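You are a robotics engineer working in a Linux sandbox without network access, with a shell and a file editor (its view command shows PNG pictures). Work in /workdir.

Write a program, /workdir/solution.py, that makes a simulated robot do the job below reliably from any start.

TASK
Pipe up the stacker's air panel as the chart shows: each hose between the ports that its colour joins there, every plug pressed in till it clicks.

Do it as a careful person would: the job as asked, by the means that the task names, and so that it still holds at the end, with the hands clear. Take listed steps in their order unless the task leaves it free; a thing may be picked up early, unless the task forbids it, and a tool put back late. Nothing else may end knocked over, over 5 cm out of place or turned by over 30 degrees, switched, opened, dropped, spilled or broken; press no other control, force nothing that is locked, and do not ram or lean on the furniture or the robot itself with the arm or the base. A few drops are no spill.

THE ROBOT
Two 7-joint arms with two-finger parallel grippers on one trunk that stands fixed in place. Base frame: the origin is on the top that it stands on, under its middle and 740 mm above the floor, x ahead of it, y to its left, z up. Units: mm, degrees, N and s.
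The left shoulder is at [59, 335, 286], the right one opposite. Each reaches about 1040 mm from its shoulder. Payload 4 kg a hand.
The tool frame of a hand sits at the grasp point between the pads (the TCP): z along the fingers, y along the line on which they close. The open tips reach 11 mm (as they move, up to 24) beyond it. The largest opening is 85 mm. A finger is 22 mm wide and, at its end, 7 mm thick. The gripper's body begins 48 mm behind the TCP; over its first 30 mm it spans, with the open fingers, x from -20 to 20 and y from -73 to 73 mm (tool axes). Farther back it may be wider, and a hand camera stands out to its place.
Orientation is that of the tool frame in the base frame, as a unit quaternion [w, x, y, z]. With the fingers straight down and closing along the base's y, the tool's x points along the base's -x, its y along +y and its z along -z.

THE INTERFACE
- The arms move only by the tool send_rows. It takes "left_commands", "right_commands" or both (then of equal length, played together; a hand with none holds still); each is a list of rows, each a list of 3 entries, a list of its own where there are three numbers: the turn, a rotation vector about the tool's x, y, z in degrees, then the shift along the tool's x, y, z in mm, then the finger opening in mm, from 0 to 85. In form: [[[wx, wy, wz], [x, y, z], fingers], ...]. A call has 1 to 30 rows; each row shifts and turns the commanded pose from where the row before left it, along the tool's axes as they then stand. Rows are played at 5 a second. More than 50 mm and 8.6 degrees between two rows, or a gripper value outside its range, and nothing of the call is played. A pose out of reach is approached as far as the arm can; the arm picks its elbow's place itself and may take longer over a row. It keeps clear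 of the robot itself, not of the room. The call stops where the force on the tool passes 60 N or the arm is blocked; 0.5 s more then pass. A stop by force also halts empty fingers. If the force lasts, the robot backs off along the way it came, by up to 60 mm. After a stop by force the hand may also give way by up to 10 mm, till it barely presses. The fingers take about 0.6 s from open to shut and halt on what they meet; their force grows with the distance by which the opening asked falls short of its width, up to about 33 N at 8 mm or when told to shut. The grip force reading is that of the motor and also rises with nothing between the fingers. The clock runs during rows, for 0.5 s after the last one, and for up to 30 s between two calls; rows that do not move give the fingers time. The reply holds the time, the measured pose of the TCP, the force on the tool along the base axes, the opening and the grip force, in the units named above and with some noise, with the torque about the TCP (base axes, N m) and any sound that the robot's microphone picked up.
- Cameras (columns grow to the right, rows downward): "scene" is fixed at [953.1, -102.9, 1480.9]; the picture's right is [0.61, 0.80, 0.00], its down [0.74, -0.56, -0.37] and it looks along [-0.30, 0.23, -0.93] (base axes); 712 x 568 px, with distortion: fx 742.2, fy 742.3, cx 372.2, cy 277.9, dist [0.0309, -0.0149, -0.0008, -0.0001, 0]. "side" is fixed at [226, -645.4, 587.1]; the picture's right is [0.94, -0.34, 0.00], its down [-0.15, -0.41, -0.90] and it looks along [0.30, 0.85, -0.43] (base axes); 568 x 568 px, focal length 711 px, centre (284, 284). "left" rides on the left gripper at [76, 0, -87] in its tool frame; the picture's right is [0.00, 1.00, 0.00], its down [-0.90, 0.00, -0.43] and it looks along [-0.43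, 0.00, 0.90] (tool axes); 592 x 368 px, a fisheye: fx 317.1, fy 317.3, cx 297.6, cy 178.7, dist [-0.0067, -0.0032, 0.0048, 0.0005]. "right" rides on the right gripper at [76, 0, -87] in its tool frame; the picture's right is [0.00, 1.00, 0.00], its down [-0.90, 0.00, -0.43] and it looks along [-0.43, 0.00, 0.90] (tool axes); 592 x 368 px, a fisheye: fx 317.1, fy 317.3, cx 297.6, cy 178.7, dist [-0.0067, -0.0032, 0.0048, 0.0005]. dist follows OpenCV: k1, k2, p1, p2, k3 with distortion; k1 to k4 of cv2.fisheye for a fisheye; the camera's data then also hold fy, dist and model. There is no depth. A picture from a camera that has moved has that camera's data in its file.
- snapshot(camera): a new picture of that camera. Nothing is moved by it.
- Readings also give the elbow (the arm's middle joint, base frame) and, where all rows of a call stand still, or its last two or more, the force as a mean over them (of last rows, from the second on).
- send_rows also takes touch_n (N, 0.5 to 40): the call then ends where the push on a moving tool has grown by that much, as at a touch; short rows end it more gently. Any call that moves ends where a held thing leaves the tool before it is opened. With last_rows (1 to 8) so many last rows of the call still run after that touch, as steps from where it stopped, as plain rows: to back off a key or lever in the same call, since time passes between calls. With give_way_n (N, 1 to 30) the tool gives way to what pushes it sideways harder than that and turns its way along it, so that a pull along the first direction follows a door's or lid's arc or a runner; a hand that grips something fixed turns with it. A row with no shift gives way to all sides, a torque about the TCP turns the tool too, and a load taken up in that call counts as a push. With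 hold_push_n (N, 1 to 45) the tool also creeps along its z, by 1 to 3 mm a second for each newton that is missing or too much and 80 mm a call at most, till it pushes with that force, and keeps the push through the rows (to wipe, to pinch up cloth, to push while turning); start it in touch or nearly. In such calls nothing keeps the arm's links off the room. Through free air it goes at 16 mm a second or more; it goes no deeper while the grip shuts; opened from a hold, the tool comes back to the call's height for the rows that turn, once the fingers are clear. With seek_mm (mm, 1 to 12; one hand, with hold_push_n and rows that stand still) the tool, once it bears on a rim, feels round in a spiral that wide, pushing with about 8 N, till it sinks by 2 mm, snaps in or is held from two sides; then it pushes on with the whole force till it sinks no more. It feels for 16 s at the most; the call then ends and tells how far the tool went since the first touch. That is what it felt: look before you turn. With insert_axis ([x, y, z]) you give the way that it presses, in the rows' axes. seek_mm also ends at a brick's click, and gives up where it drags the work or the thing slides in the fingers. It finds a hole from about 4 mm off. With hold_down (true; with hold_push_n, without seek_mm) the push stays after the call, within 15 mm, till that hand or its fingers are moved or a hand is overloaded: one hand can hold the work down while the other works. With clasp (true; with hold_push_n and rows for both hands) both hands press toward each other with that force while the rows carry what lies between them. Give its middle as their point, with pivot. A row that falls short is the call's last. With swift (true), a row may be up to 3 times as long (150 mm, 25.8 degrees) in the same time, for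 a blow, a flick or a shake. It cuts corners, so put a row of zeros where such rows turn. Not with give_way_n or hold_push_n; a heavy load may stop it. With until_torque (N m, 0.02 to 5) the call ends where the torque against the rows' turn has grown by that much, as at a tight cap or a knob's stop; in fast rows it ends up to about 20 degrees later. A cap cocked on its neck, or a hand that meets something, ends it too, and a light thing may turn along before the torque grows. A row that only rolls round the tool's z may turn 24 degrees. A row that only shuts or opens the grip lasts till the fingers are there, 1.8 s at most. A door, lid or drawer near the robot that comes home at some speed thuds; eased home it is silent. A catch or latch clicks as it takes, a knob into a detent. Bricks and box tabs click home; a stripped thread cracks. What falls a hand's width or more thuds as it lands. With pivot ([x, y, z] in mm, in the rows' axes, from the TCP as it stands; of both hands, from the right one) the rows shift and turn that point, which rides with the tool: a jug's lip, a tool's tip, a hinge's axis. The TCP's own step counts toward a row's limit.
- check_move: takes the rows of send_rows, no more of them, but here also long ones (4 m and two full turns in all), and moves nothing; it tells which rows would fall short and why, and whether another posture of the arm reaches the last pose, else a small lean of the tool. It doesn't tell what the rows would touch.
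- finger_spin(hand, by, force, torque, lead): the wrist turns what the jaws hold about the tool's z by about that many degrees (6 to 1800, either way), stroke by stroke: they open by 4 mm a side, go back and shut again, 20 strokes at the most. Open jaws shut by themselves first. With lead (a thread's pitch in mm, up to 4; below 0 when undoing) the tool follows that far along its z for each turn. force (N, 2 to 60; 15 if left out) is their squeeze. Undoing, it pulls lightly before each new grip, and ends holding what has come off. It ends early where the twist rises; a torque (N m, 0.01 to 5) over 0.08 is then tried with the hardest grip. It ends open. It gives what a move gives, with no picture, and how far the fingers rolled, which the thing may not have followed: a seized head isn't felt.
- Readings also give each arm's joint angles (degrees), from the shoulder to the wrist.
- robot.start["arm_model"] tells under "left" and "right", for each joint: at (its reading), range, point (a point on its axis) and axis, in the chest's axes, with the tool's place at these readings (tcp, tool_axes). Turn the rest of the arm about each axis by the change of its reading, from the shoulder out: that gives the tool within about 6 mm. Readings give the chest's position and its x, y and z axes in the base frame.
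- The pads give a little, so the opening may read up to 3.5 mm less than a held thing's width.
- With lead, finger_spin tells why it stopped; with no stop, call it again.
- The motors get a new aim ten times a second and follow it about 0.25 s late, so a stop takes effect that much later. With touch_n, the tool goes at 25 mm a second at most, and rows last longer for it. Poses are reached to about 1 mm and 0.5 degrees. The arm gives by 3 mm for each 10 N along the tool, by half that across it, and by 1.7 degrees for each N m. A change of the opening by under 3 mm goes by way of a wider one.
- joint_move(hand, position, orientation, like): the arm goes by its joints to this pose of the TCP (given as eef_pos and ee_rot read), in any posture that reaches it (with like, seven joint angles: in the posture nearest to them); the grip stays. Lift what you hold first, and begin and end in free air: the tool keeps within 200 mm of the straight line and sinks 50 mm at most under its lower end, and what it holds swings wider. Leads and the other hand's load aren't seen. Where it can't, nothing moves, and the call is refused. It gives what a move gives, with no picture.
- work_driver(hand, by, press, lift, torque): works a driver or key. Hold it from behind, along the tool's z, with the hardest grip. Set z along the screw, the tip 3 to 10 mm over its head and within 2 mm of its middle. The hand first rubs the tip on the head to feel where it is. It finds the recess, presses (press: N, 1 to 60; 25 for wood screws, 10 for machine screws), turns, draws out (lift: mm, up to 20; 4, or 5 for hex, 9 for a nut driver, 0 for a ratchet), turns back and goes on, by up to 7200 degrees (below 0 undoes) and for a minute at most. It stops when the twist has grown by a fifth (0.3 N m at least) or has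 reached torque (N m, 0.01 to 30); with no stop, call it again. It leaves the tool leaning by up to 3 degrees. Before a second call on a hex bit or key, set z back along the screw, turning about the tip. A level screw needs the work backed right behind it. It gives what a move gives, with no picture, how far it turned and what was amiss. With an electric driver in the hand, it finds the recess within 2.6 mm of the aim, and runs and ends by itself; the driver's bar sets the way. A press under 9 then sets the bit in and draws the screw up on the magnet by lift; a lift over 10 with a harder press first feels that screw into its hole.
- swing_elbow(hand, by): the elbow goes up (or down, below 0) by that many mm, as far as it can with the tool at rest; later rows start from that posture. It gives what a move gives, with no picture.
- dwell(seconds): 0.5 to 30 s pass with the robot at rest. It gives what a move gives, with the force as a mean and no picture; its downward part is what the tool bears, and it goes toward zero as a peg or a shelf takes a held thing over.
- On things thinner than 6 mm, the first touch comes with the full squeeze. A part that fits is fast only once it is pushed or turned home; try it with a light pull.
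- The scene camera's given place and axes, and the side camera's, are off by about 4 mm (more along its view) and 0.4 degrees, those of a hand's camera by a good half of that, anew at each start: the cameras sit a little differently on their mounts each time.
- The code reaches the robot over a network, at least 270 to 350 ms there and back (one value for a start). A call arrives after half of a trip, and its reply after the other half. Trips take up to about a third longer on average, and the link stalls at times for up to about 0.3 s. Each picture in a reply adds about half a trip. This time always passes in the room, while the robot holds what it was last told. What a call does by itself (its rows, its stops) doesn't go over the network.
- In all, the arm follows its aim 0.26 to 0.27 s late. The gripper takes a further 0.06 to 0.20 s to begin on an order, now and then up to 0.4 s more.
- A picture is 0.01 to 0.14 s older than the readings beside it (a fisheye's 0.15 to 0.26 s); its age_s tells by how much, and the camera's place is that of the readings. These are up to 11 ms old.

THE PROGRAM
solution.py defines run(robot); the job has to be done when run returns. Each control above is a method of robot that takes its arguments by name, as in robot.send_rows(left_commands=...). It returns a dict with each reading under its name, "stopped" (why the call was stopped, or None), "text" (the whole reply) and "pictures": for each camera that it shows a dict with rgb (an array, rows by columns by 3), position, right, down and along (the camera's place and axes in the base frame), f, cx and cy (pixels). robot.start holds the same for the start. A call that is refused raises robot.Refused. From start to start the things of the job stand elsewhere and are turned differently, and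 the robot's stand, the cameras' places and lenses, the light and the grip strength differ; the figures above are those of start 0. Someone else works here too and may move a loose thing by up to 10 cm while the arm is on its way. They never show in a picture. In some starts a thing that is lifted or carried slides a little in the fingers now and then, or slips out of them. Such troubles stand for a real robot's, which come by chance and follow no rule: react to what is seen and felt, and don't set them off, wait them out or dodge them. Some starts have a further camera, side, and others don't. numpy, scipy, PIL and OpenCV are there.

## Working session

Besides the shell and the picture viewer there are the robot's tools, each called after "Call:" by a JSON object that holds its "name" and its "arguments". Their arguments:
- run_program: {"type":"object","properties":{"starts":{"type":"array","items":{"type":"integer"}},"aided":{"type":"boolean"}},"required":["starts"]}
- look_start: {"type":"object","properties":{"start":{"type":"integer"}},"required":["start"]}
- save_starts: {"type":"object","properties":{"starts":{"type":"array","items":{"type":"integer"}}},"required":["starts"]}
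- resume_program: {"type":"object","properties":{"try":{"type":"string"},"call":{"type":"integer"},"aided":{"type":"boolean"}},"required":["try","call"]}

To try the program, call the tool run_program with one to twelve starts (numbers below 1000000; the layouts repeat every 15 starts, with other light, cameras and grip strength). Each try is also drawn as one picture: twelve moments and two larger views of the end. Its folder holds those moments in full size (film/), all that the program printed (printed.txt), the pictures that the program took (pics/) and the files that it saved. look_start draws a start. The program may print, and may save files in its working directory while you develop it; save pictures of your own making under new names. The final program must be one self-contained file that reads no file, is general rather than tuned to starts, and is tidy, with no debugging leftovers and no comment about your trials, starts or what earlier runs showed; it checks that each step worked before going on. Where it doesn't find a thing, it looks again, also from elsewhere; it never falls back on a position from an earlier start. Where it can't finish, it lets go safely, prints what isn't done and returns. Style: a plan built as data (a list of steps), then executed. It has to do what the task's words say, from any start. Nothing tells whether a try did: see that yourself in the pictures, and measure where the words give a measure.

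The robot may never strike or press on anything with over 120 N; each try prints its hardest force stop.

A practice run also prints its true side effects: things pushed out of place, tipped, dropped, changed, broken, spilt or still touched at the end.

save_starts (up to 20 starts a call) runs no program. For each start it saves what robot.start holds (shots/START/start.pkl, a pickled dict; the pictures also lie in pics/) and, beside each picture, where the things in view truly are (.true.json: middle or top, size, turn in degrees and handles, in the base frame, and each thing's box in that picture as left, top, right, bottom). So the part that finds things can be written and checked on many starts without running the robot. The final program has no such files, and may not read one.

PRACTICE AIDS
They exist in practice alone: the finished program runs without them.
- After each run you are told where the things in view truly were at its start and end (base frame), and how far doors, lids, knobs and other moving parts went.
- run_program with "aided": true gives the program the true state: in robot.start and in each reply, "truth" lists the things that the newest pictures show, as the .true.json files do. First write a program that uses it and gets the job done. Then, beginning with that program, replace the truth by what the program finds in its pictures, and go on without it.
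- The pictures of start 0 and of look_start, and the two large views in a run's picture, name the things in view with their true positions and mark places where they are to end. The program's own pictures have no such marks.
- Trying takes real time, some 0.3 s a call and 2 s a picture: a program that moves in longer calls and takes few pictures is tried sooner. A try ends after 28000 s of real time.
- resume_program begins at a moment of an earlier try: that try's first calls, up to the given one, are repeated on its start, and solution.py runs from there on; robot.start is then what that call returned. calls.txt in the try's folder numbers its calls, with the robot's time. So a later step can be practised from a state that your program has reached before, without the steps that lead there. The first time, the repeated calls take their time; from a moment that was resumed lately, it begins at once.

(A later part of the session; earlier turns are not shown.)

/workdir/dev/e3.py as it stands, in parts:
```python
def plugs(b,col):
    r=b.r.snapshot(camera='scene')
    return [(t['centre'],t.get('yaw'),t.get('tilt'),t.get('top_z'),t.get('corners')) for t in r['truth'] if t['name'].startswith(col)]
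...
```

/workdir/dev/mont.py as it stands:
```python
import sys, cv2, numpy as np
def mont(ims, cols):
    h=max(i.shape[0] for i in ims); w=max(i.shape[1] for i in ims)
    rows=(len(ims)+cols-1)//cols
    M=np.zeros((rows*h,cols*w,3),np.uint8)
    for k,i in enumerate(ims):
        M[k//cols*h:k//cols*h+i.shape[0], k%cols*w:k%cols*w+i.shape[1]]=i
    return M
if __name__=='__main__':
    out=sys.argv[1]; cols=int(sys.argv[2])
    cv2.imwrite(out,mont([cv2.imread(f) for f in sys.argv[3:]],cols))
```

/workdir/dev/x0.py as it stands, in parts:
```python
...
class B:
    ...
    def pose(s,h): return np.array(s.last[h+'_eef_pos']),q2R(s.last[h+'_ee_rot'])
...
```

```bash
mkdir -p /workdir/dev/src; cd /workdir/dev/src
cat > 00_head.py <<'E'
"""Pipes up the stacker's air panel as its chart shows.

The panel, the chart and the hoses are found in the pictures.  Each hose is then
fitted in two steps: one plug is picked off the bench, turned nipple down and
pressed into its port, which leaves the springy hose standing as an arch; the
plug that hangs from the arch is then taken and pressed into the other port.

Units are mm, degrees, N and s; places are in the base frame unless named otherwise.
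"""
import itertools
from dataclasses import dataclass, field

import cv2
import numpy as np
from scipy.optimize import least_squares
from scipy.spatial import cKDTree
from scipy.spatial.transform import Rotation

UP = np.array([0.0, 0.0, 1.0])
HANDS = ("left", "right")
RNG = np.random.default_rng(1)


class Setback(Exception):
    """A step did not work; it may be tried again from what is seen now."""


E
cat > 10_geom.py <<'E'
# ---------------------------------------------------------------- geometry

def norm(v):
    return np.linalg.norm(v, axis=-1)


def unit(v):
    v = np.asarray(v, float)
    return v / (norm(v)[..., None] + 1e-12)


def dot(a, b):
    return (a * b).sum(-1)


def heading(degrees):
    """Level unit vectors at these compass angles."""
    a = np.radians(degrees)
    return np.stack([np.cos(a), np.sin(a), np.zeros_like(a)], -1)


def bearing(v):
    return np.degrees(np.arctan2(v[..., 1], v[..., 0]))


def wrap(degrees):
    return (degrees + 180.0) % 360.0 - 180.0


def angle_between(a, b):
    return np.degrees(np.arccos(np.clip(dot(unit(a), unit(b)), -1, 1)))


def frame(z, x):
    """Rotation matrices with this z axis and their x axis as near to x as can be."""
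    z, x = np.broadcast_arrays(unit(z), np.asarray(x, float))
    x = unit(x - dot(x, z)[..., None] * z)
    return np.stack([x, np.cross(z, x), z], -1)


def turn(rotvec):
    """Rotation matrices for rotation vectors in degrees."""
    v = np.asarray(rotvec, float)
    return Rotation.from_rotvec(v.reshape(-1, 3), degrees=True).as_matrix().reshape(v.shape + (3,))


def turn_of(R):
    """Rotation vectors in degrees for rotation matrices."""
    return Rotation.from_matrix(R.reshape(-1, 3, 3)).as_rotvec(degrees=True).reshape(R.shape[:-1])


def apply(R, v):
    return (R @ np.asarray(v, float)[..., None])[..., 0]


def transposed(R):
    return np.swapaxes(R, -1, -2)


def grid(*axes):
    """Every combination of the axes' values, as one flat array for each axis."""
    return [g.ravel() for g in np.meshgrid(*axes, indexing="ij")]


def line(a, b, n):
    return np.linspace(np.asarray(a, float), np.asarray(b, float), n)


@dataclass
class Pose:
    """A place and its axes; both may carry leading dimensions for many poses at once."""
    p: np.ndarray
    R: np.ndarray

    def __getitem__(self, i):
        return Pose(self.p[i], self.R[i])

    def __mul__(self, other):
        return Pose(self.p + apply(self.R, other.p), self.R @ other.R)

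    def inverse(self):
        return Pose(-apply(transposed(self.R), self.p), transposed(self.R))

    def points(self, local):
        return np.asarray(local, float) @ transposed(self.R) + (self.p[..., None, :] if self.p.ndim > 1 else self.p)

    def local(self, points):
        return (np.asarray(points, float) - self.p) @ self.R

    def shifted(self, by):
        return Pose(self.p + by, self.R)

    def backed(self, by):
        return Pose(self.p - by * self.R[..., 2], self.R)

    def toward(self, other, share):
        """The poses at these shares of the straight way to the other."""
        share = np.asarray(share, float)[..., None]
        return Pose(self.p + share * (other.p - self.p), self.R @ turn(share * turn_of(self.R.T @ other.R)))


def anneal(score, start, spread, rounds=12, size=120):
    """The parameters with the highest score, by drawing ever closer round the best so far."""
    mean, root = np.array(start, float), np.diag(np.asarray(spread, float))
    best, best_score = mean, -np.inf
    for _ in range(rounds):
        trial = mean + RNG.standard_normal((size, len(mean))) @ root.T
        trial[0], trial[1] = best, mean
        scores = score(trial)
        order = np.argsort(-scores)[:size // 6]
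        best, best_score = trial[order[0]], scores[order[0]]
        away = trial[order] - mean
        root = np.linalg.cholesky(0.75 * away.T @ away / len(order) + 0.25 * root @ root.T)
        mean = trial[order].mean(0)
    return best, best_score


E
cat > 20_arm.py <<'E'
# ---------------------------------------------------------------- the arms

def spin(axis, degrees):
    """Rotation matrices about one fixed axis."""
    k = np.cross(np.eye(3), axis)
    a = np.radians(degrees)[..., None, None]
    return np.eye(3) + np.sin(a) * k + (1 - np.cos(a)) * (k @ k)


def hand_spheres(opening):
    """Spheres (x, y, z, radius) in the tool frame that cover a hand; the pads come first."""
    h = opening / 2
    tip = finger_reach(opening)
    pads = [(x, s * (h + 3.5), tip - z, 3.7) for s in (-1, 1) for x in (-7.5, 7.5) for z in (3.5, 13, 24)]
    links = [(0, s * y, z, r) for s in (-1, 1) for y, z, r in (
        (h + 9, tip - 44, 12), (h + 20, tip - 52, 14), (h / 2 + 42, -50, 15), (h / 4 + 52, -70, 15),
        (h / 2 + 10, -52, 19), (18, -78, 26))]
    body = [(0, 0, z, 41) for z in (-115, -145, -175, -205, -235)]
    fittings = [(-39, y, z, 14) for y in (-10, 10) for z in (-90, -110)] + [(83, 0, -99, 20), (55, 0, -115, 9)]
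    module = [(55, y, -150, 19) for y in (-30, 0, 30)]
    return np.array(pads + links + body + fittings + module)


PADS = 12


def finger_reach(opening):
    """How far the finger tips stand out beyond the TCP."""
    return 23.8 - 57.15 * (1 - np.sqrt(1 - ((opening / 2 - 5) / 57.15) ** 2))


class Arm:
    """The kinematics of one arm, for choosing postures and checking what its links pass."""

    LINK_RADII = np.array([62, 62, 62, 75, 56, 54, 54, 64, 48])
    SWIVELS = np.array([-60, -35, -15, 0, 15, 35, 60])

    def __init__(self, model, chest):
        self.axes = np.array(model["axis"]) @ chest.R.T
        self.joints = chest.points(model["point"])
        self.tool = chest * Pose(np.array(model["tcp"]), np.array(model["tool_axes"]).T)
        self.at = np.array(model["at"])
        self.low, self.high = np.array(model["range"]).T
        _, axes, self.straight = self.chain(np.zeros(7))
        self.signs = np.sign([axes[i, 1 if i % 2 else 2] for i in range(7)])
        self.shoulder = np.append(self.joints[0, :2], self.joints[1, 2])
        self.upper, self.fore = norm(self.joints[3] - self.joints[1]), norm(self.joints[5] - self.joints[3])
        self.hand = norm(self.tool.p - self.joints[5])

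    def chain(self, q):
        """The joints' places and axes and the tool's pose at these joint angles."""
        R = np.broadcast_to(np.eye(3), q.shape[:-1] + (3, 3))
        t = np.zeros(q.shape[:-1] + (3,))
        places, axes = [], []
        for i in range(7):
            places.append(R @ self.joints[i] + t)
            axes.append(R @ self.axes[i])
            R = R @ spin(unit(self.axes[i]), q[..., i] - self.at[i])
            t = places[-1] - R @ self.joints[i]
        return np.stack(places, -2), np.stack(axes, -2), Pose(R @ self.tool.p + t, R @ self.tool.R)

    def links(self, q):
        """The centres of the spheres that cover the links, and the tool's pose."""
        places, _, tool = self.chain(q)
        shoulder, elbow, wrist = places[..., 1, :], places[..., 3, :], places[..., 5, :]
        centres = [shoulder + s * (elbow - shoulder) for s in (0.3, 0.55, 0.8, 1)]
        centres += [elbow + s * (wrist - elbow) for s in (0.28, 0.52, 0.76, 1)]
        return np.stack(centres + [wrist + 50 * tool.R[..., 2]], -2), tool

    def follow(self, q, goal, steps=3):
        """The joint angles nearest to q that reach the goal, and whether they do."""
        q = np.array(q, float)
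        for step in range(steps + 1):
            places, axes, tool = self.chain(q)
            twist = 0.5 * np.cross(tool.R, goal.R, axis=-2).sum(-1)
            miss = np.concatenate([goal.p - tool.p, 300 * twist], -1)
            if step == steps:
                return q, norm(miss) < 3
            J = np.concatenate([np.cross(axes, tool.p[..., None, :] - places), 300 * axes], -1)
            q += np.degrees(apply(J, np.linalg.solve(transposed(J) @ J + 40 * np.eye(6), miss[..., None])[..., 0]))

    def margin(self, q):
        """Degrees left to the nearest joint limit; a nearly straight elbow counts as one."""
        return np.minimum(np.minimum(q - self.low, self.high - q).min(-1), (q[..., 3] - 12) / 1.5)

    def postures(self, goals, margin=6):
        """The postures that reach the goals, as (index of the goal, joint angles)."""
        index, swivel = grid(np.arange(len(goals.p)), self.SWIVELS)
        reach = (goals.p - self.hand * goals.R[..., 2] - self.shoulder)[index]
        span = norm(reach)
        near = (span < self.upper + self.fore - 3) & (span > 240)
        index, swivel, reach, span = index[near], swivel[near], reach[near], span[near]
        if not len(index):
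            return index, np.zeros((0, 7))
        side = frame(reach, UP)
        along = (self.upper ** 2 - self.fore ** 2 + span ** 2) / (2 * span)
        out = np.sqrt(np.maximum(self.upper ** 2 - along ** 2, 1))
        elbow = apply(side, heading(swivel) * out[:, None] + UP * along[:, None])
        y_axis = np.array([0.0, 1.0, 0.0])
        found = []
        for lean in (1, -1):
            q1, q2 = bearing(lean * elbow), lean * angle_between(elbow, UP)
            R = spin(UP, q1) @ spin(y_axis, q2)
            forearm = apply(transposed(R), reach - elbow)
            q3, q4 = bearing(self.signs[3] * forearm), self.signs[3] * angle_between(forearm, UP)
            rest = transposed(R @ spin(UP, q3) @ spin(y_axis, q4)) @ goals.R[index] @ self.straight.R.T
            for bend in (1, -1):
                q5, q6 = bearing(bend * rest[..., 2]), bend * angle_between(rest[..., 2], UP)
                q7 = bearing((transposed(spin(UP, q5) @ spin(y_axis, q6)) @ rest)[..., 0])
                found.append(wrap(np.stack([q1, q2, q3, q4, q5, q6, q7], -1) * self.signs))
        index, q = np.tile(index, 4), np.concatenate(found)
        keep = self.margin(q) > margin - 4
        index = index[keep]
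        q, reached = self.follow(q[keep], goals[index])
        keep = reached & (self.margin(q) > margin)
        return index[keep], q[keep]


E
cd /workdir; cat > dev/lib.py <<'E'
import glob, pickle, json, time, sys, os
_src=''.join(open(f).read() for f in sorted(glob.glob('/workdir/dev/src/*.py')))
open('/tmp/_all.py','w').write(_src)
exec(compile(_src,'/tmp/_all.py','exec'))
np.set_printoptions(precision=2, suppress=True, linewidth=170)
from mont import mont
def start(s): return pickle.load(open(f'/workdir/shots/{s}/start.pkl','rb'))
def truth(s,cam='scene'): return json.load(open(f'/workdir/shots/{s}/pics/000_{cam}.true.json'))['things']
def save(name,im): cv2.imwrite('/workdir/dev/'+name+'.png',np.clip(im,0,255).astype(np.uint8)[...,::-1])
def q2R(q): return Rotation.from_quat([q[1],q[2],q[3],q[0]]).as_matrix()
E
cat > dev/t1.py <<'E'
from lib import *
st=start(0); chest=Pose(np.array(st['chest position']),np.array(st['chest axes']).T)
for h in HANDS:
    A=Arm(st['arm_model'][h],chest); print(A.signs,A.upper,A.fore,A.hand,A.straight)
    for run in ('002','004','005'):
      for l in pickle.load(open(f'/workdir/runs/{run}_start0/log.pkl','rb'))[::3]:
        r=l[3]; q=np.array(r[h+'_joint angles']); pl,_,T=A.chain(q)
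        g=Pose(np.array([r[h+'_eef_pos']]),q2R(r[h+'_ee_rot'])[None])
        i,Q=A.postures(g)
        print(T.p-r[h+'_eef_pos'],pl[3]-r[h+'_elbow'],len(i),np.abs(Q-q).max(1).min() if len(i) else None)
a,p=grid(np.arange(0,360,10),[35,45,55,-35,-45,-55])
R=frame(heading(a)*np.cos(np.radians(p))[:,None]-UP*np.abs(np.sin(np.radians(p)))[:,None],UP*np.sign(p)[:,None])
t=time.time(); i,Q=A.postures(Pose(np.tile([400,0,70.],(len(a),1)),R)); print(len(a),len(i),time.time()-t)
E
cd dev; python3 t1.py | awk 'NR<4||NR%3==0'
```

```text
[-1.  1.  1.  1.  1.  1.  1.] 420.81851819332854 314.4338800431404 309.50008077544663 Pose(p=array([  59.72,  328.93, 1330.37]), R=array([[-1.,  0.,  0.],
       [-0., -1.,  0.],
       [ 0.,  0.,  1.]]))
[-0.67  0.4   0.38] [ 0.27 -0.7   3.31] 19 193.32013527504085
[-1.03  0.53 -0.6 ] [-0.89  0.32  0.98] 17 3.6586292591371183
[-1.02  0.53  0.06] [-1.55  0.23  1.29] 17 3.6573080355576657
[-1.03  0.43 -0.6 ] [-0.49  0.22  1.28] 17 3.664918544991032
       [-0., -1.,  0.],
[ 0.01  0.8  -0.2 ] [ 0.27 -0.85 -0.4 ] 23 4.02302843933429
[0.07 1.33 0.62] [-0.13  0.06  0.68] 21 14.457174632969704
[-0.33  0.49  0.01] [ 0.39  0.77 -1.66] 26 2.792339155596082
[ 0.4   0.06 -0.15] [-0.5  -0.07 -0.21] 21 1.9498191307942676
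216 3475 0.16103506088256836
```

```bash
cd /workdir/dev/src
cat > 05_things.py <<'E'
# ---------------------------------------------------------------- the things of the job

# The panel's frame lies on the bench under port B: x runs along the valve row from
# P to D and y from that row toward the cylinders.  A port is given by its mouth.
PORTS = {
    "AIR": (-172.0, 0.0, 61.0), "P": (-90.0, 0.0, 47.0), "A": (-45.0, 0.0, 47.0), "B": (0.0, 0.0, 47.0),
    "C": (45.0, 0.0, 47.0), "D": (90.0, 0.0, 47.0), "IN": (-159.0, 150.0, 57.0), "OUT": (-69.0, 150.0, 57.0),
    "UP": (3.0, 150.0, 57.0), "DOWN": (93.0, 150.0, 57.0)}
PANEL_MIDDLE = np.array([-35.0, 75.0, 45.0])
PANEL_BLOCKS = np.array([  # x from, x to, y from, y to, top
    (-212, 142, -58, 208, 6), (-111, 111, -21, 21, 35), (-62, 92, 21, 75, 38), (-193, -151, -21, 73, 49),
    (-173, -55, 132, 168, 45), (-11, 107, 132, 168, 45), (-200, 134, 143, 157, 33)], float)

# The chart's frame lies at the middle of its lower edge: x to the right, y up its face.
CHART_DOTS = {
    "AIR": (-160.0, 80.0), "P": (-72.0, 80.0), "A": (-20.0, 80.0), "B": (32.0, 80.0), "C": (84.0, 80.0),
    "D": (136.0, 80.0), "IN": (-140.0, 220.0), "OUT": (-35.0, 220.0), "UP": (42.0, 220.0), "DOWN": (147.0, 220.0)}
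CHART_HALF_WIDTH, CHART_DEPTH, CHART_HEIGHT, CHART_SLOPE = 210.0, 195.0, 266.0, 58.0

COLOURS = ("blue", "green", "yellow", "red", "black")

# A plug is given by the middle of its coloured sleeve and its axis toward the nipple.
SLEEVE_RADIUS, SLEEVE_HALF = 8.0, 13.0
NIPPLE_LENGTH, FERRULE_LENGTH = 12.0, 9.0
HOSE_RADIUS, HOSE_LENGTH = 3.0, 400.0


E
cat > 30_room.py <<'E'
# ---------------------------------------------------------------- what must not be hit

def capsule_gap(points, a, b, radius):
    share = np.clip((points - a) @ (b - a) / ((b - a) @ (b - a)), 0, 1)
    return norm(points - a - share[..., None] * (b - a)) - radius


class Room:
    """All that is known of the surroundings, with distances to it."""

    WALL_DISTANCE = 490.0  # of the walls behind and beside the bench, from port B

    def __init__(self):
        self.panel = None
        self.chart = None
        self.hoses = {}   # colour: points along the hose
        self.plugs = {}   # colour: its plugs as last seen
        self.robot = []   # capsules of the mast, the arms' feet and the resting arm

    def port(self, name):
        return self.panel.points(PORTS[name])

    def bench_gap(self, points):
        """Distances to the bench top and the panel."""
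        gap = points[..., 2].copy()
        if self.panel is not None:
            near = (gap < 130) & (norm(points[..., :2] - self.panel.points(PANEL_MIDDLE)[:2]) < 300)
            x, y, z = self.panel.local(points[near]).T[..., None]
            b, ports = PANEL_BLOCKS.T, np.array(list(PORTS.values())).T
            flat = np.hypot(np.maximum(0, np.maximum(b[0] - x, x - b[1])), np.maximum(0, np.maximum(b[2] - y, y - b[3])))
            flat = np.hstack([flat, np.maximum(0, np.hypot(x - ports[0], y - ports[1]) - 9.5)])
            over = z - np.append(b[4], ports[2])
            gap[near] = np.minimum(gap[near], np.where(flat > 0, np.hypot(flat, np.maximum(over, 0)), over).min(-1))
        return gap

    def chart_gap(self, points):
        """Distances to the chart's easel; until it is found, to all places where it could stand."""
        if self.chart is not None:
            foot, half = Pose(self.chart.p, frame(UP, self.chart.R[:, 0])), CHART_HALF_WIDTH
        else:
            foot, half = Pose(self.panel.points([0, 215, 0]), self.panel.R), 340
        x, y, z = np.moveaxis(foot.local(points), -1, 0)
        slope = np.radians(CHART_SLOPE)
        faces = np.stack([np.maximum(z * np.cos(slope) - y * np.sin(slope), z - CHART_HEIGHT),
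                          np.abs(x) - half, y - CHART_DEPTH], -1)
        return norm(np.maximum(faces, 0)) + np.minimum(faces.max(-1), 0)

    def far_gap(self, points):
        """Distances to the things that are to be given a wide berth."""
        gaps = [capsule_gap(points, *capsule) for capsule in self.robot]
        if self.panel is not None:
            gaps += [self.chart_gap(points), self.WALL_DISTANCE - self.panel.local(points)[..., :2].max(-1)]
        return np.min(gaps, 0)

    def plug_gap(self, points, but=None):
        """Distances to the plugs that lie or stand about."""
        beads = [plug.at(s) for plugs in self.plugs.values() for plug in plugs if plug is not but
                 for s in (-14, -6, 2, 10)]
        return cloud_gap(points, beads) - SLEEVE_RADIUS

    def hose_gap(self, points, but=None):
        beads = [p for colour, hose in self.hoses.items() if colour != but for p in hose]
        return cloud_gap(points, beads) - HOSE_RADIUS


def cloud_gap(points, beads, far=130.0):
    """Distances to the nearest bead, up to far."""
    gap = np.full(points.shape[:-1], far)
    if len(beads):
        beads = np.asarray(beads)
        near = ((points > beads.min(0) - far) & (points < beads.max(0) + far)).all(-1)
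        gap[near] = np.minimum(cKDTree(beads).query(points[near], distance_upper_bound=far)[0], far)
    return gap


def shortfall(gap, wanted):
    """Zero for a gap as wide as wanted, one for a touch, and more beyond."""
    return np.maximum(0, 1 - gap / wanted) ** 2


E
cat > 40_view.py <<'E'
# ---------------------------------------------------------------- pictures

class Mount:
    """What is learnt about one camera: how it really sits, and the colour it gives the bench."""

    def __init__(self, spread):
        self.spread = np.array(spread, float)
        self.error = np.zeros(6)
        self.tints = []

    def correction(self, error=None):
        error = self.error if error is None else error
        return Pose(error[:3], turn(error[3:]))


class View:
    """One picture with the geometry of its camera."""

    def __init__(self, picture, mount, tool=None, opening=None):
        self.mount, self.tool, self.opening = mount, tool, opening
        u, _, v = np.linalg.svd(np.array([picture["right"], picture["down"], picture["along"]], float).T)
        self.given = Pose(np.array(picture["position"], float), u @ v)
        self.f = np.array([picture["f"], picture.get("fy", picture["f"])], float)
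        self.centre = np.array([picture["cx"], picture["cy"]], float)
        self.k = np.array(picture.get("dist", np.zeros(5)), float)
        self.fisheye = picture.get("model") == "fisheye"
        rgb = np.asarray(picture["rgb"], np.float32)
        self.size = np.array(rgb.shape[1::-1])
        self.rgb = rgb / self._bench_colour(rgb)
        self.layers = {}

    def _bench_colour(self, rgb):
        pixels = rgb[::3, ::3].reshape(-1, 3) + 1
        grey = pixels.mean(1)
        pale = np.ptp(pixels, axis=1) < 0.4 * grey
        low, high = np.percentile(grey[pale], (60, 95))
        colour = np.median(pixels[pale & (grey >= low) & (grey <= high)], 0)
        self.mount.tints.append(colour / colour.mean())
        return (np.median(self.mount.tints, 0) * colour.mean()).astype(np.float32)

    @property
    def pose(self):
        return self.given * self.mount.correction()

    def _distort(self, n):
        k, x, y = self.k, n[..., :1], n[..., 1:]
        r2 = x * x + y * y
        if self.fisheye:
            return n * (1 + r2 * (k[0] + r2 * (k[1] + r2 * (k[2] + r2 * k[3]))))
        skew = np.concatenate([2 * k[2] * x * y + k[3] * (r2 + 2 * x * x), k[2] * (r2 + 2 * y * y) + 2 * k[3] * x * y], -1)
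        return n * (1 + r2 * (k[0] + r2 * (k[1] + r2 * k[4]))) + skew

    def project(self, points, pose=None):
        c = (pose or self.pose).local(points)
        if self.fisheye:
            r = np.hypot(c[..., :1], c[..., 1:2]) + 1e-9
            n = c[..., :2] / r * np.minimum(np.arctan2(r, c[..., 2:]), 1.6)
        else:
            n = np.clip(c[..., :2] / np.maximum(c[..., 2:], 1), -1.5, 1.5)
        return self._distort(n) * self.f + self.centre

    def rays(self, pixels):
        seen = (np.asarray(pixels, float) - self.centre) / self.f
        n = seen.copy()
        for _ in range(6):
            n += seen - self._distort(n)
        r = norm(n)[..., None] + 1e-9
        c = np.concatenate([n * np.sin(r) / r, np.cos(r)] if self.fisheye else [n, np.ones_like(r)], -1)
        return unit(c) @ self.pose.R.T

    def on_level(self, pixels, z):
        """Where these pixels' rays meet the level z."""
        rays, eye = self.rays(pixels), self.pose.p
        return eye + rays * (z - eye[2]) / np.minimum(rays[..., 2:], -1e-3)

    def shows(self, points, border=3):
        pixels = self.project(points)
        return ((pixels > border) & (pixels < self.size - 1 - border)).all(-1)

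    def sample(self, layer, points, outside=0.0):
        """The layer's values at the places where these points show."""
        pixels = self.project(points).astype(np.float32)
        flat = pixels.reshape(-1, 2)
        padded = np.resize(flat, (-(-len(flat) // 1024), 1024, 2))
        values = cv2.remap(layer, padded, None, cv2.INTER_LINEAR, borderValue=(outside,) * 3)
        return values.reshape((-1,) + layer.shape[2:])[:len(flat)].reshape(pixels.shape[:-1] + layer.shape[2:])

    def layer(self, colour):
        """How much each pixel looks like this colour, from 0 to 1."""
        if colour not in self.layers:
            self.layers[colour] = likeness(self.rgb, colour)
        return self.layers[colour]


def ramp(x, low, high):
    return np.clip((x - low) / (high - low), 0, 1)


def likeness(rgb, colour):
    """For colours given as shares of the bench's colour."""
    r, g, b = np.moveaxis(rgb, -1, 0)
    top = rgb.max(-1) + 0.06
    if colour == "blue":
        return ramp((b - np.maximum(r, g)) / top, 0.10, 0.40)
    if colour == "green":
        return ramp((g - r) / top, 0.12, 0.42) * ramp((g - b) / top, 0.0, 0.10)
    if colour == "red":
        return ramp((r - np.maximum(g, b)) / top, 0.15, 0.55) * ramp((g - b) / top, 0.22, 0.12)
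    if colour == "black":
        return ramp(top, 0.75, 0.33) * ramp(np.ptp(rgb, axis=-1) / top, 0.45, 0.25)
    golden = ramp((np.minimum(r, g) - b) / top, 0.12, 0.52)
    if colour == "yellow":
        return golden * ramp(g / (r + 0.01), 0.76, 0.86)
    return golden * ramp(g / (r + 0.01), 0.50, 0.62)


def blobs(layer, smallest, largest):
    """The middles of the patches in a layer whose area in pixels lies between these."""
    _, _, stats, middles = cv2.connectedComponentsWithStats((layer > 0.5).astype(np.uint8))
    area = stats[1:, cv2.CC_STAT_AREA]
    return middles[1:][(area >= smallest) & (area <= largest)]


E
cat > 45_panel.py <<'E'
# ---------------------------------------------------------------- finding the panel and the chart

def level_pose(x, y, yaw):
    return Pose(np.array([x, y, 0.0]), turn([0, 0, yaw]))


def match_pattern(pattern, found, tolerance):
    """The flat shift and turn that lays most of the pattern on found points: (x, y, yaw), count."""
    pattern, found = pattern @ [1, 1j], found @ [1, 1j]
    i, j, k, m = grid(range(len(pattern)), range(len(pattern)), range(len(found)), range(len(found)))
    want, have = pattern[j] - pattern[i], found[m] - found[k]
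    fits = (i < j) & (np.abs(want) > 80) & (np.abs(np.abs(want) - np.abs(have)) < tolerance)
    if not fits.any():
        return np.zeros(3), 0
    rotor = np.exp(1j * np.angle(have[fits] / want[fits]))
    shift = found[k[fits]] - rotor * pattern[i[fits]]
    miss = np.abs((shift[:, None] + rotor[:, None] * pattern)[..., None] - found)
    best = np.maximum(0, 1 - (miss.min(-1) / tolerance) ** 2).sum(-1).argmax()
    hit = miss[best].min(-1) < tolerance
    a, b = pattern[hit], found[miss[best].argmin(-1)[hit]]
    rotor = np.exp(1j * np.angle(np.vdot(a - a.mean(), b - b.mean())))
    shift = b.mean() - rotor * a.mean()
    return np.array([shift.real, shift.imag, np.angle(rotor, deg=True)]), int(hit.sum())


def find_panel(view):
    """The panel's rough pose from the pattern of its brass ports, or None."""
    scale = view.f[0] / abs(view.pose.p[2] - 50)
    layer = cv2.morphologyEx(view.layer("brass"), cv2.MORPH_CLOSE, np.ones((3, 3), np.uint8))
    found = view.on_level(blobs(layer, 40 * scale ** 2, 700 * scale ** 2), 48)
    found = found[norm(found[:, :2]) < 1200][:60]
    place, count = match_pattern(np.array(list(PORTS.values()))[:, :2], found[:, :2], 9.0)
    return level_pose(*place) if count >= 7 else None


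def find_mouth(view, guess, reach):
    """The pixel of a port's bore, as a pale or dark disc in a brass ring near the guess, or None."""
    step = 0.4
    offsets = np.arange(-reach - 8, reach + 8.01, step)
    points = guess + np.stack(np.meshgrid(offsets, offsets, [0.0]), -1)[:, :, 0]
    rgb = view.sample(view.rgb, points)
    brass = (rgb[..., :2].mean(-1) - rgb[..., 2]) / (rgb.max(-1) + 0.15)
    y, x = np.mgrid[-20:21, -20:21] * step
    radius, sector = np.hypot(x, y), np.floor(np.arctan2(y, x) / (np.pi / 4)) % 8

    def mean_over(mask):
        return cv2.matchTemplate(brass, (mask / mask.sum()).astype(np.float32), cv2.TM_CCORR)

    disc = mean_over(radius < 4.6)
    ring = np.array([mean_over((radius > 5.2) & (radius < 7) & (sector == s)) for s in range(8)])
    score = cv2.GaussianBlur(ring.mean(0) - disc, (0, 0), 1.0)
    row, col = np.unravel_index((score + ring.min(0) - disc).argmax(), score.shape)
    rows, cols = np.mgrid[:score.shape[0], :score.shape[1]]
    near = np.hypot(rows - row, cols - col) < 5
    weight = near * np.maximum(0, score - 0.93 * score[near].max())
    if (ring.min(0) - disc)[row, col] < 0.08 or score[row, col] < 0.15:
        return None
    middle = np.array([(weight * cols).sum(), (weight * rows).sum(), 0]) / weight.sum()
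    return view.project(points[20, 20] + step * middle)


class Survey:
    """Fits the panel's pose and the cameras' mounting errors to all sightings of its ports."""

    def __init__(self, room, mounts):
        self.room, self.mounts = room, mounts
        self.sightings = []

    def add(self, view, reach=4.0):
        """Takes in the open ports that this picture shows; returns how many these are."""
        seen = []
        for name in PORTS:
            mouth = self.room.port(name)
            sight = view.pose.p - mouth
            if view.shows(mouth, 12) and unit(sight)[2] > 0.5 and norm(sight) < 420:
                pixel = find_mouth(view, mouth, reach)
                if pixel is not None:
                    seen.append((PORTS[name], pixel))
        if len(seen) >= 2:
            self.sightings.append((view, *map(np.array, zip(*seen))))
            self._solve()
        return len(seen)

    def _solve(self):
        mounts = [self.mounts[hand] for hand in HANDS]
        panel = self.room.panel

        def misses(x):
            place = level_pose(*x[:3])
            errors = dict(zip(mounts, x[3:].reshape(-1, 6)))
            fixes = {mount: mount.correction(error) for mount, error in errors.items()}
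            terms = [(view.project(place.points(ports), view.given * fixes[view.mount]) - pixels).ravel() / 0.5
                     for view, ports, pixels in self.sightings]
            return np.concatenate(terms + [error / mount.spread for mount, error in errors.items()])

        start = np.concatenate([panel.p[:2], [bearing(panel.R[:, 0])]] + [m.error for m in mounts])
        x = least_squares(misses, start, loss="soft_l1", f_scale=1.5, max_nfev=15).x
        self.room.panel = level_pose(*x[:3])
        for mount, error in zip(mounts, x[3:].reshape(-1, 6)):
            mount.error = error


E
cd /workdir/dev; cat > t2.py <<'E'
from lib import *
for s in range(20):
    st=start(s); v=View(st['pictures']['scene'],Mount([1]*6))
    t=time.time(); p=find_panel(v)
    if p is None: print(s,None); continue
    ch=[t for c in st['pictures'] for t in truth(s,c) if 'chart' in t['name']]
    print(s,p.p,'%.1f'%bearing(p.R[:,0]),'Lsh',p.local([60,330,0])[:2],'Rsh',p.local([60,-330,0])[:2],'chart',(p.local(ch[0]['centre'])[:2],ch[0]['yaw']) if ch else '', '%.2f'%(time.time()-t))
E
python3 t2.py
```

```text
0 [618.08 356.62   0.  ] 44.0 Lsh [-420.09  368.36] Rsh [-878.37 -106.59] chart (array([-122.67,  346.79]), 47.0) 0.04
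1 [627.27 345.16   0.  ] 44.3 Lsh [-416.32  385.62] Rsh [-877.6   -86.42] chart (array([ 69.16, 353.04]), 46.0) 0.03
2 [283.56 542.75   0.  ] 89.9 Lsh [-212.96  223.37] Rsh [-872.96  222.77] chart  0.03
3 [287.11 550.85   0.  ] 89.8 Lsh [-221.67  226.31] Rsh [-881.67  223.91] chart  0.03
4 [655.55 311.88   0.  ] 44.4 Lsh [-412.62  429.84] Rsh [-874.63  -41.48] chart (array([ 54.85, 353.88]), 39.0) 0.03
5 [673.21 327.73   0.  ] 45.0 Lsh [-431.92  435.29] Rsh [-898.7   -31.32] chart (array([-26.05, 432.39]), 48.0) 0.03
6 [656.26 326.8    0.  ] 43.7 Lsh [-428.73  414.39] Rsh [-884.87  -62.62] chart (array([ 62.99, 344.06]), 42.0) 0.03
7 [621.6  274.74   0.  ] 43.7 Lsh [-368.21  427.64] Rsh [-823.78  -49.91] chart (array([ 53.95, 371.8 ]), 43.0) 0.03
8 [655.98 312.36   0.  ] 44.9 Lsh [-409.37  433.5 ] Rsh [-875.61  -33.64] chart (array([ 63.74, 379.51]), 51.0) 0.03
9 [281.52 542.62   0.  ] 88.2 Lsh [-219.35  214.86] Rsh [-879.04  194.51] chart  0.04
10 [662.24 321.38   0.  ] 44.7 Lsh [-421.85  429.9 ] Rsh [-886.26  -39.06] chart (array([  0.52, 383.17]), 51.0) 0.04
11 [620.68 353.     0.  ] 44.5 Lsh [-415.73  376.91] Rsh [-878.7   -93.47] chart (array([-118.19,  396.95]), 46.0) 0.03
12 [664.05 324.95   0.  ] 43.7 Lsh [-432.99  421.23] Rsh [-889.24  -55.68] chart (array([-29.  , 383.49]), 46.0) 0.03
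13 [290.   538.06   0.  ] 89.1 Lsh [-211.58  226.77] Rsh [-871.5   216.61] chart (array([ 85.14, 377.36]), 95.0) 0.03
14 [280.32 528.95   0.  ] 89.1 Lsh [-202.49  217.07] Rsh [-862.4   206.38] chart (array([ 74.87, 382.58]), 86.0) 0.03
15 [632.56 350.94   0.  ] 44.8 Lsh [-420.88  388.75] Rsh [-886.12  -79.39] chart (array([-123.81,  362.8 ]), 47.0) 0.03
16 [616.69 349.11   0.  ] 43.6 Lsh [-416.22  370.18] Rsh [-871.5  -107.65] chart (array([ 69.64, 343.72]), 46.0) 0.04
17 [295.98 533.19   0.  ] 89.5 Lsh [-205.08  234.34] Rsh [-865.05  229.04] chart (array([ 96.  , 350.76]), 92.0) 0.03
18 [295.62 535.38   0.  ] 89.4 Lsh [-207.79  233.5 ] Rsh [-867.75  226.72] chart (array([ 82.  , 352.48]), 86.0) 0.05
19 [649.89 325.19   0.  ] 43.9 Lsh [-421.48  412.74] Rsh [-879.39  -62.56] chart (array([ 46.64, 340.84]), 39.0) 0.04
```

```bash
cd /workdir/dev; cat > t3.py <<'E'
from lib import *
out=[]
for s,cam in ((8,'scene'),(0,'scene')):
    st=start(s); v=View(st['pictures'][cam],Mount([1]*6))
    ch=[t for t in truth(s) if 'chart' in t['name']][0]
    ex=heading(ch['yaw']); ey=np.cross(UP,ex); sl=np.radians(62)
    C=Pose(np.array([*ch['centre'][:2],2])-ey*96,np.column_stack([ex,ey*np.cos(sl)+UP*np.sin(sl),UP*np.cos(sl)-ey*np.sin(sl)]))
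    X,Y=np.meshgrid(np.arange(-230,230,.5),np.arange(320,-20,-.5))
    im=v.sample(v.rgb,C.points(np.stack([X,Y,0*X],-1).reshape(-1,3)).reshape(X.shape+(3,)))*170
    im=np.ascontiguousarray(np.clip(im,0,255).astype(np.uint8))
    for a in range(-220,230,20): cv2.putText(im,str(a),((a+230)*2,12),0,.35,(255,0,0)); cv2.line(im,((a+230)*2,0),((a+230)*2,20),(255,0,0))
    for a in range(0,320,20): cv2.putText(im,str(a),(0,(320-a)*2),0,.35,(255,0,0)); cv2.line(im,(0,(320-a)*2),(20,(320-a)*2),(255,0,0))
    out.append(im)
save('m1',mont(out,2))
E
python3 t3.py
```

```text
(no output)
```

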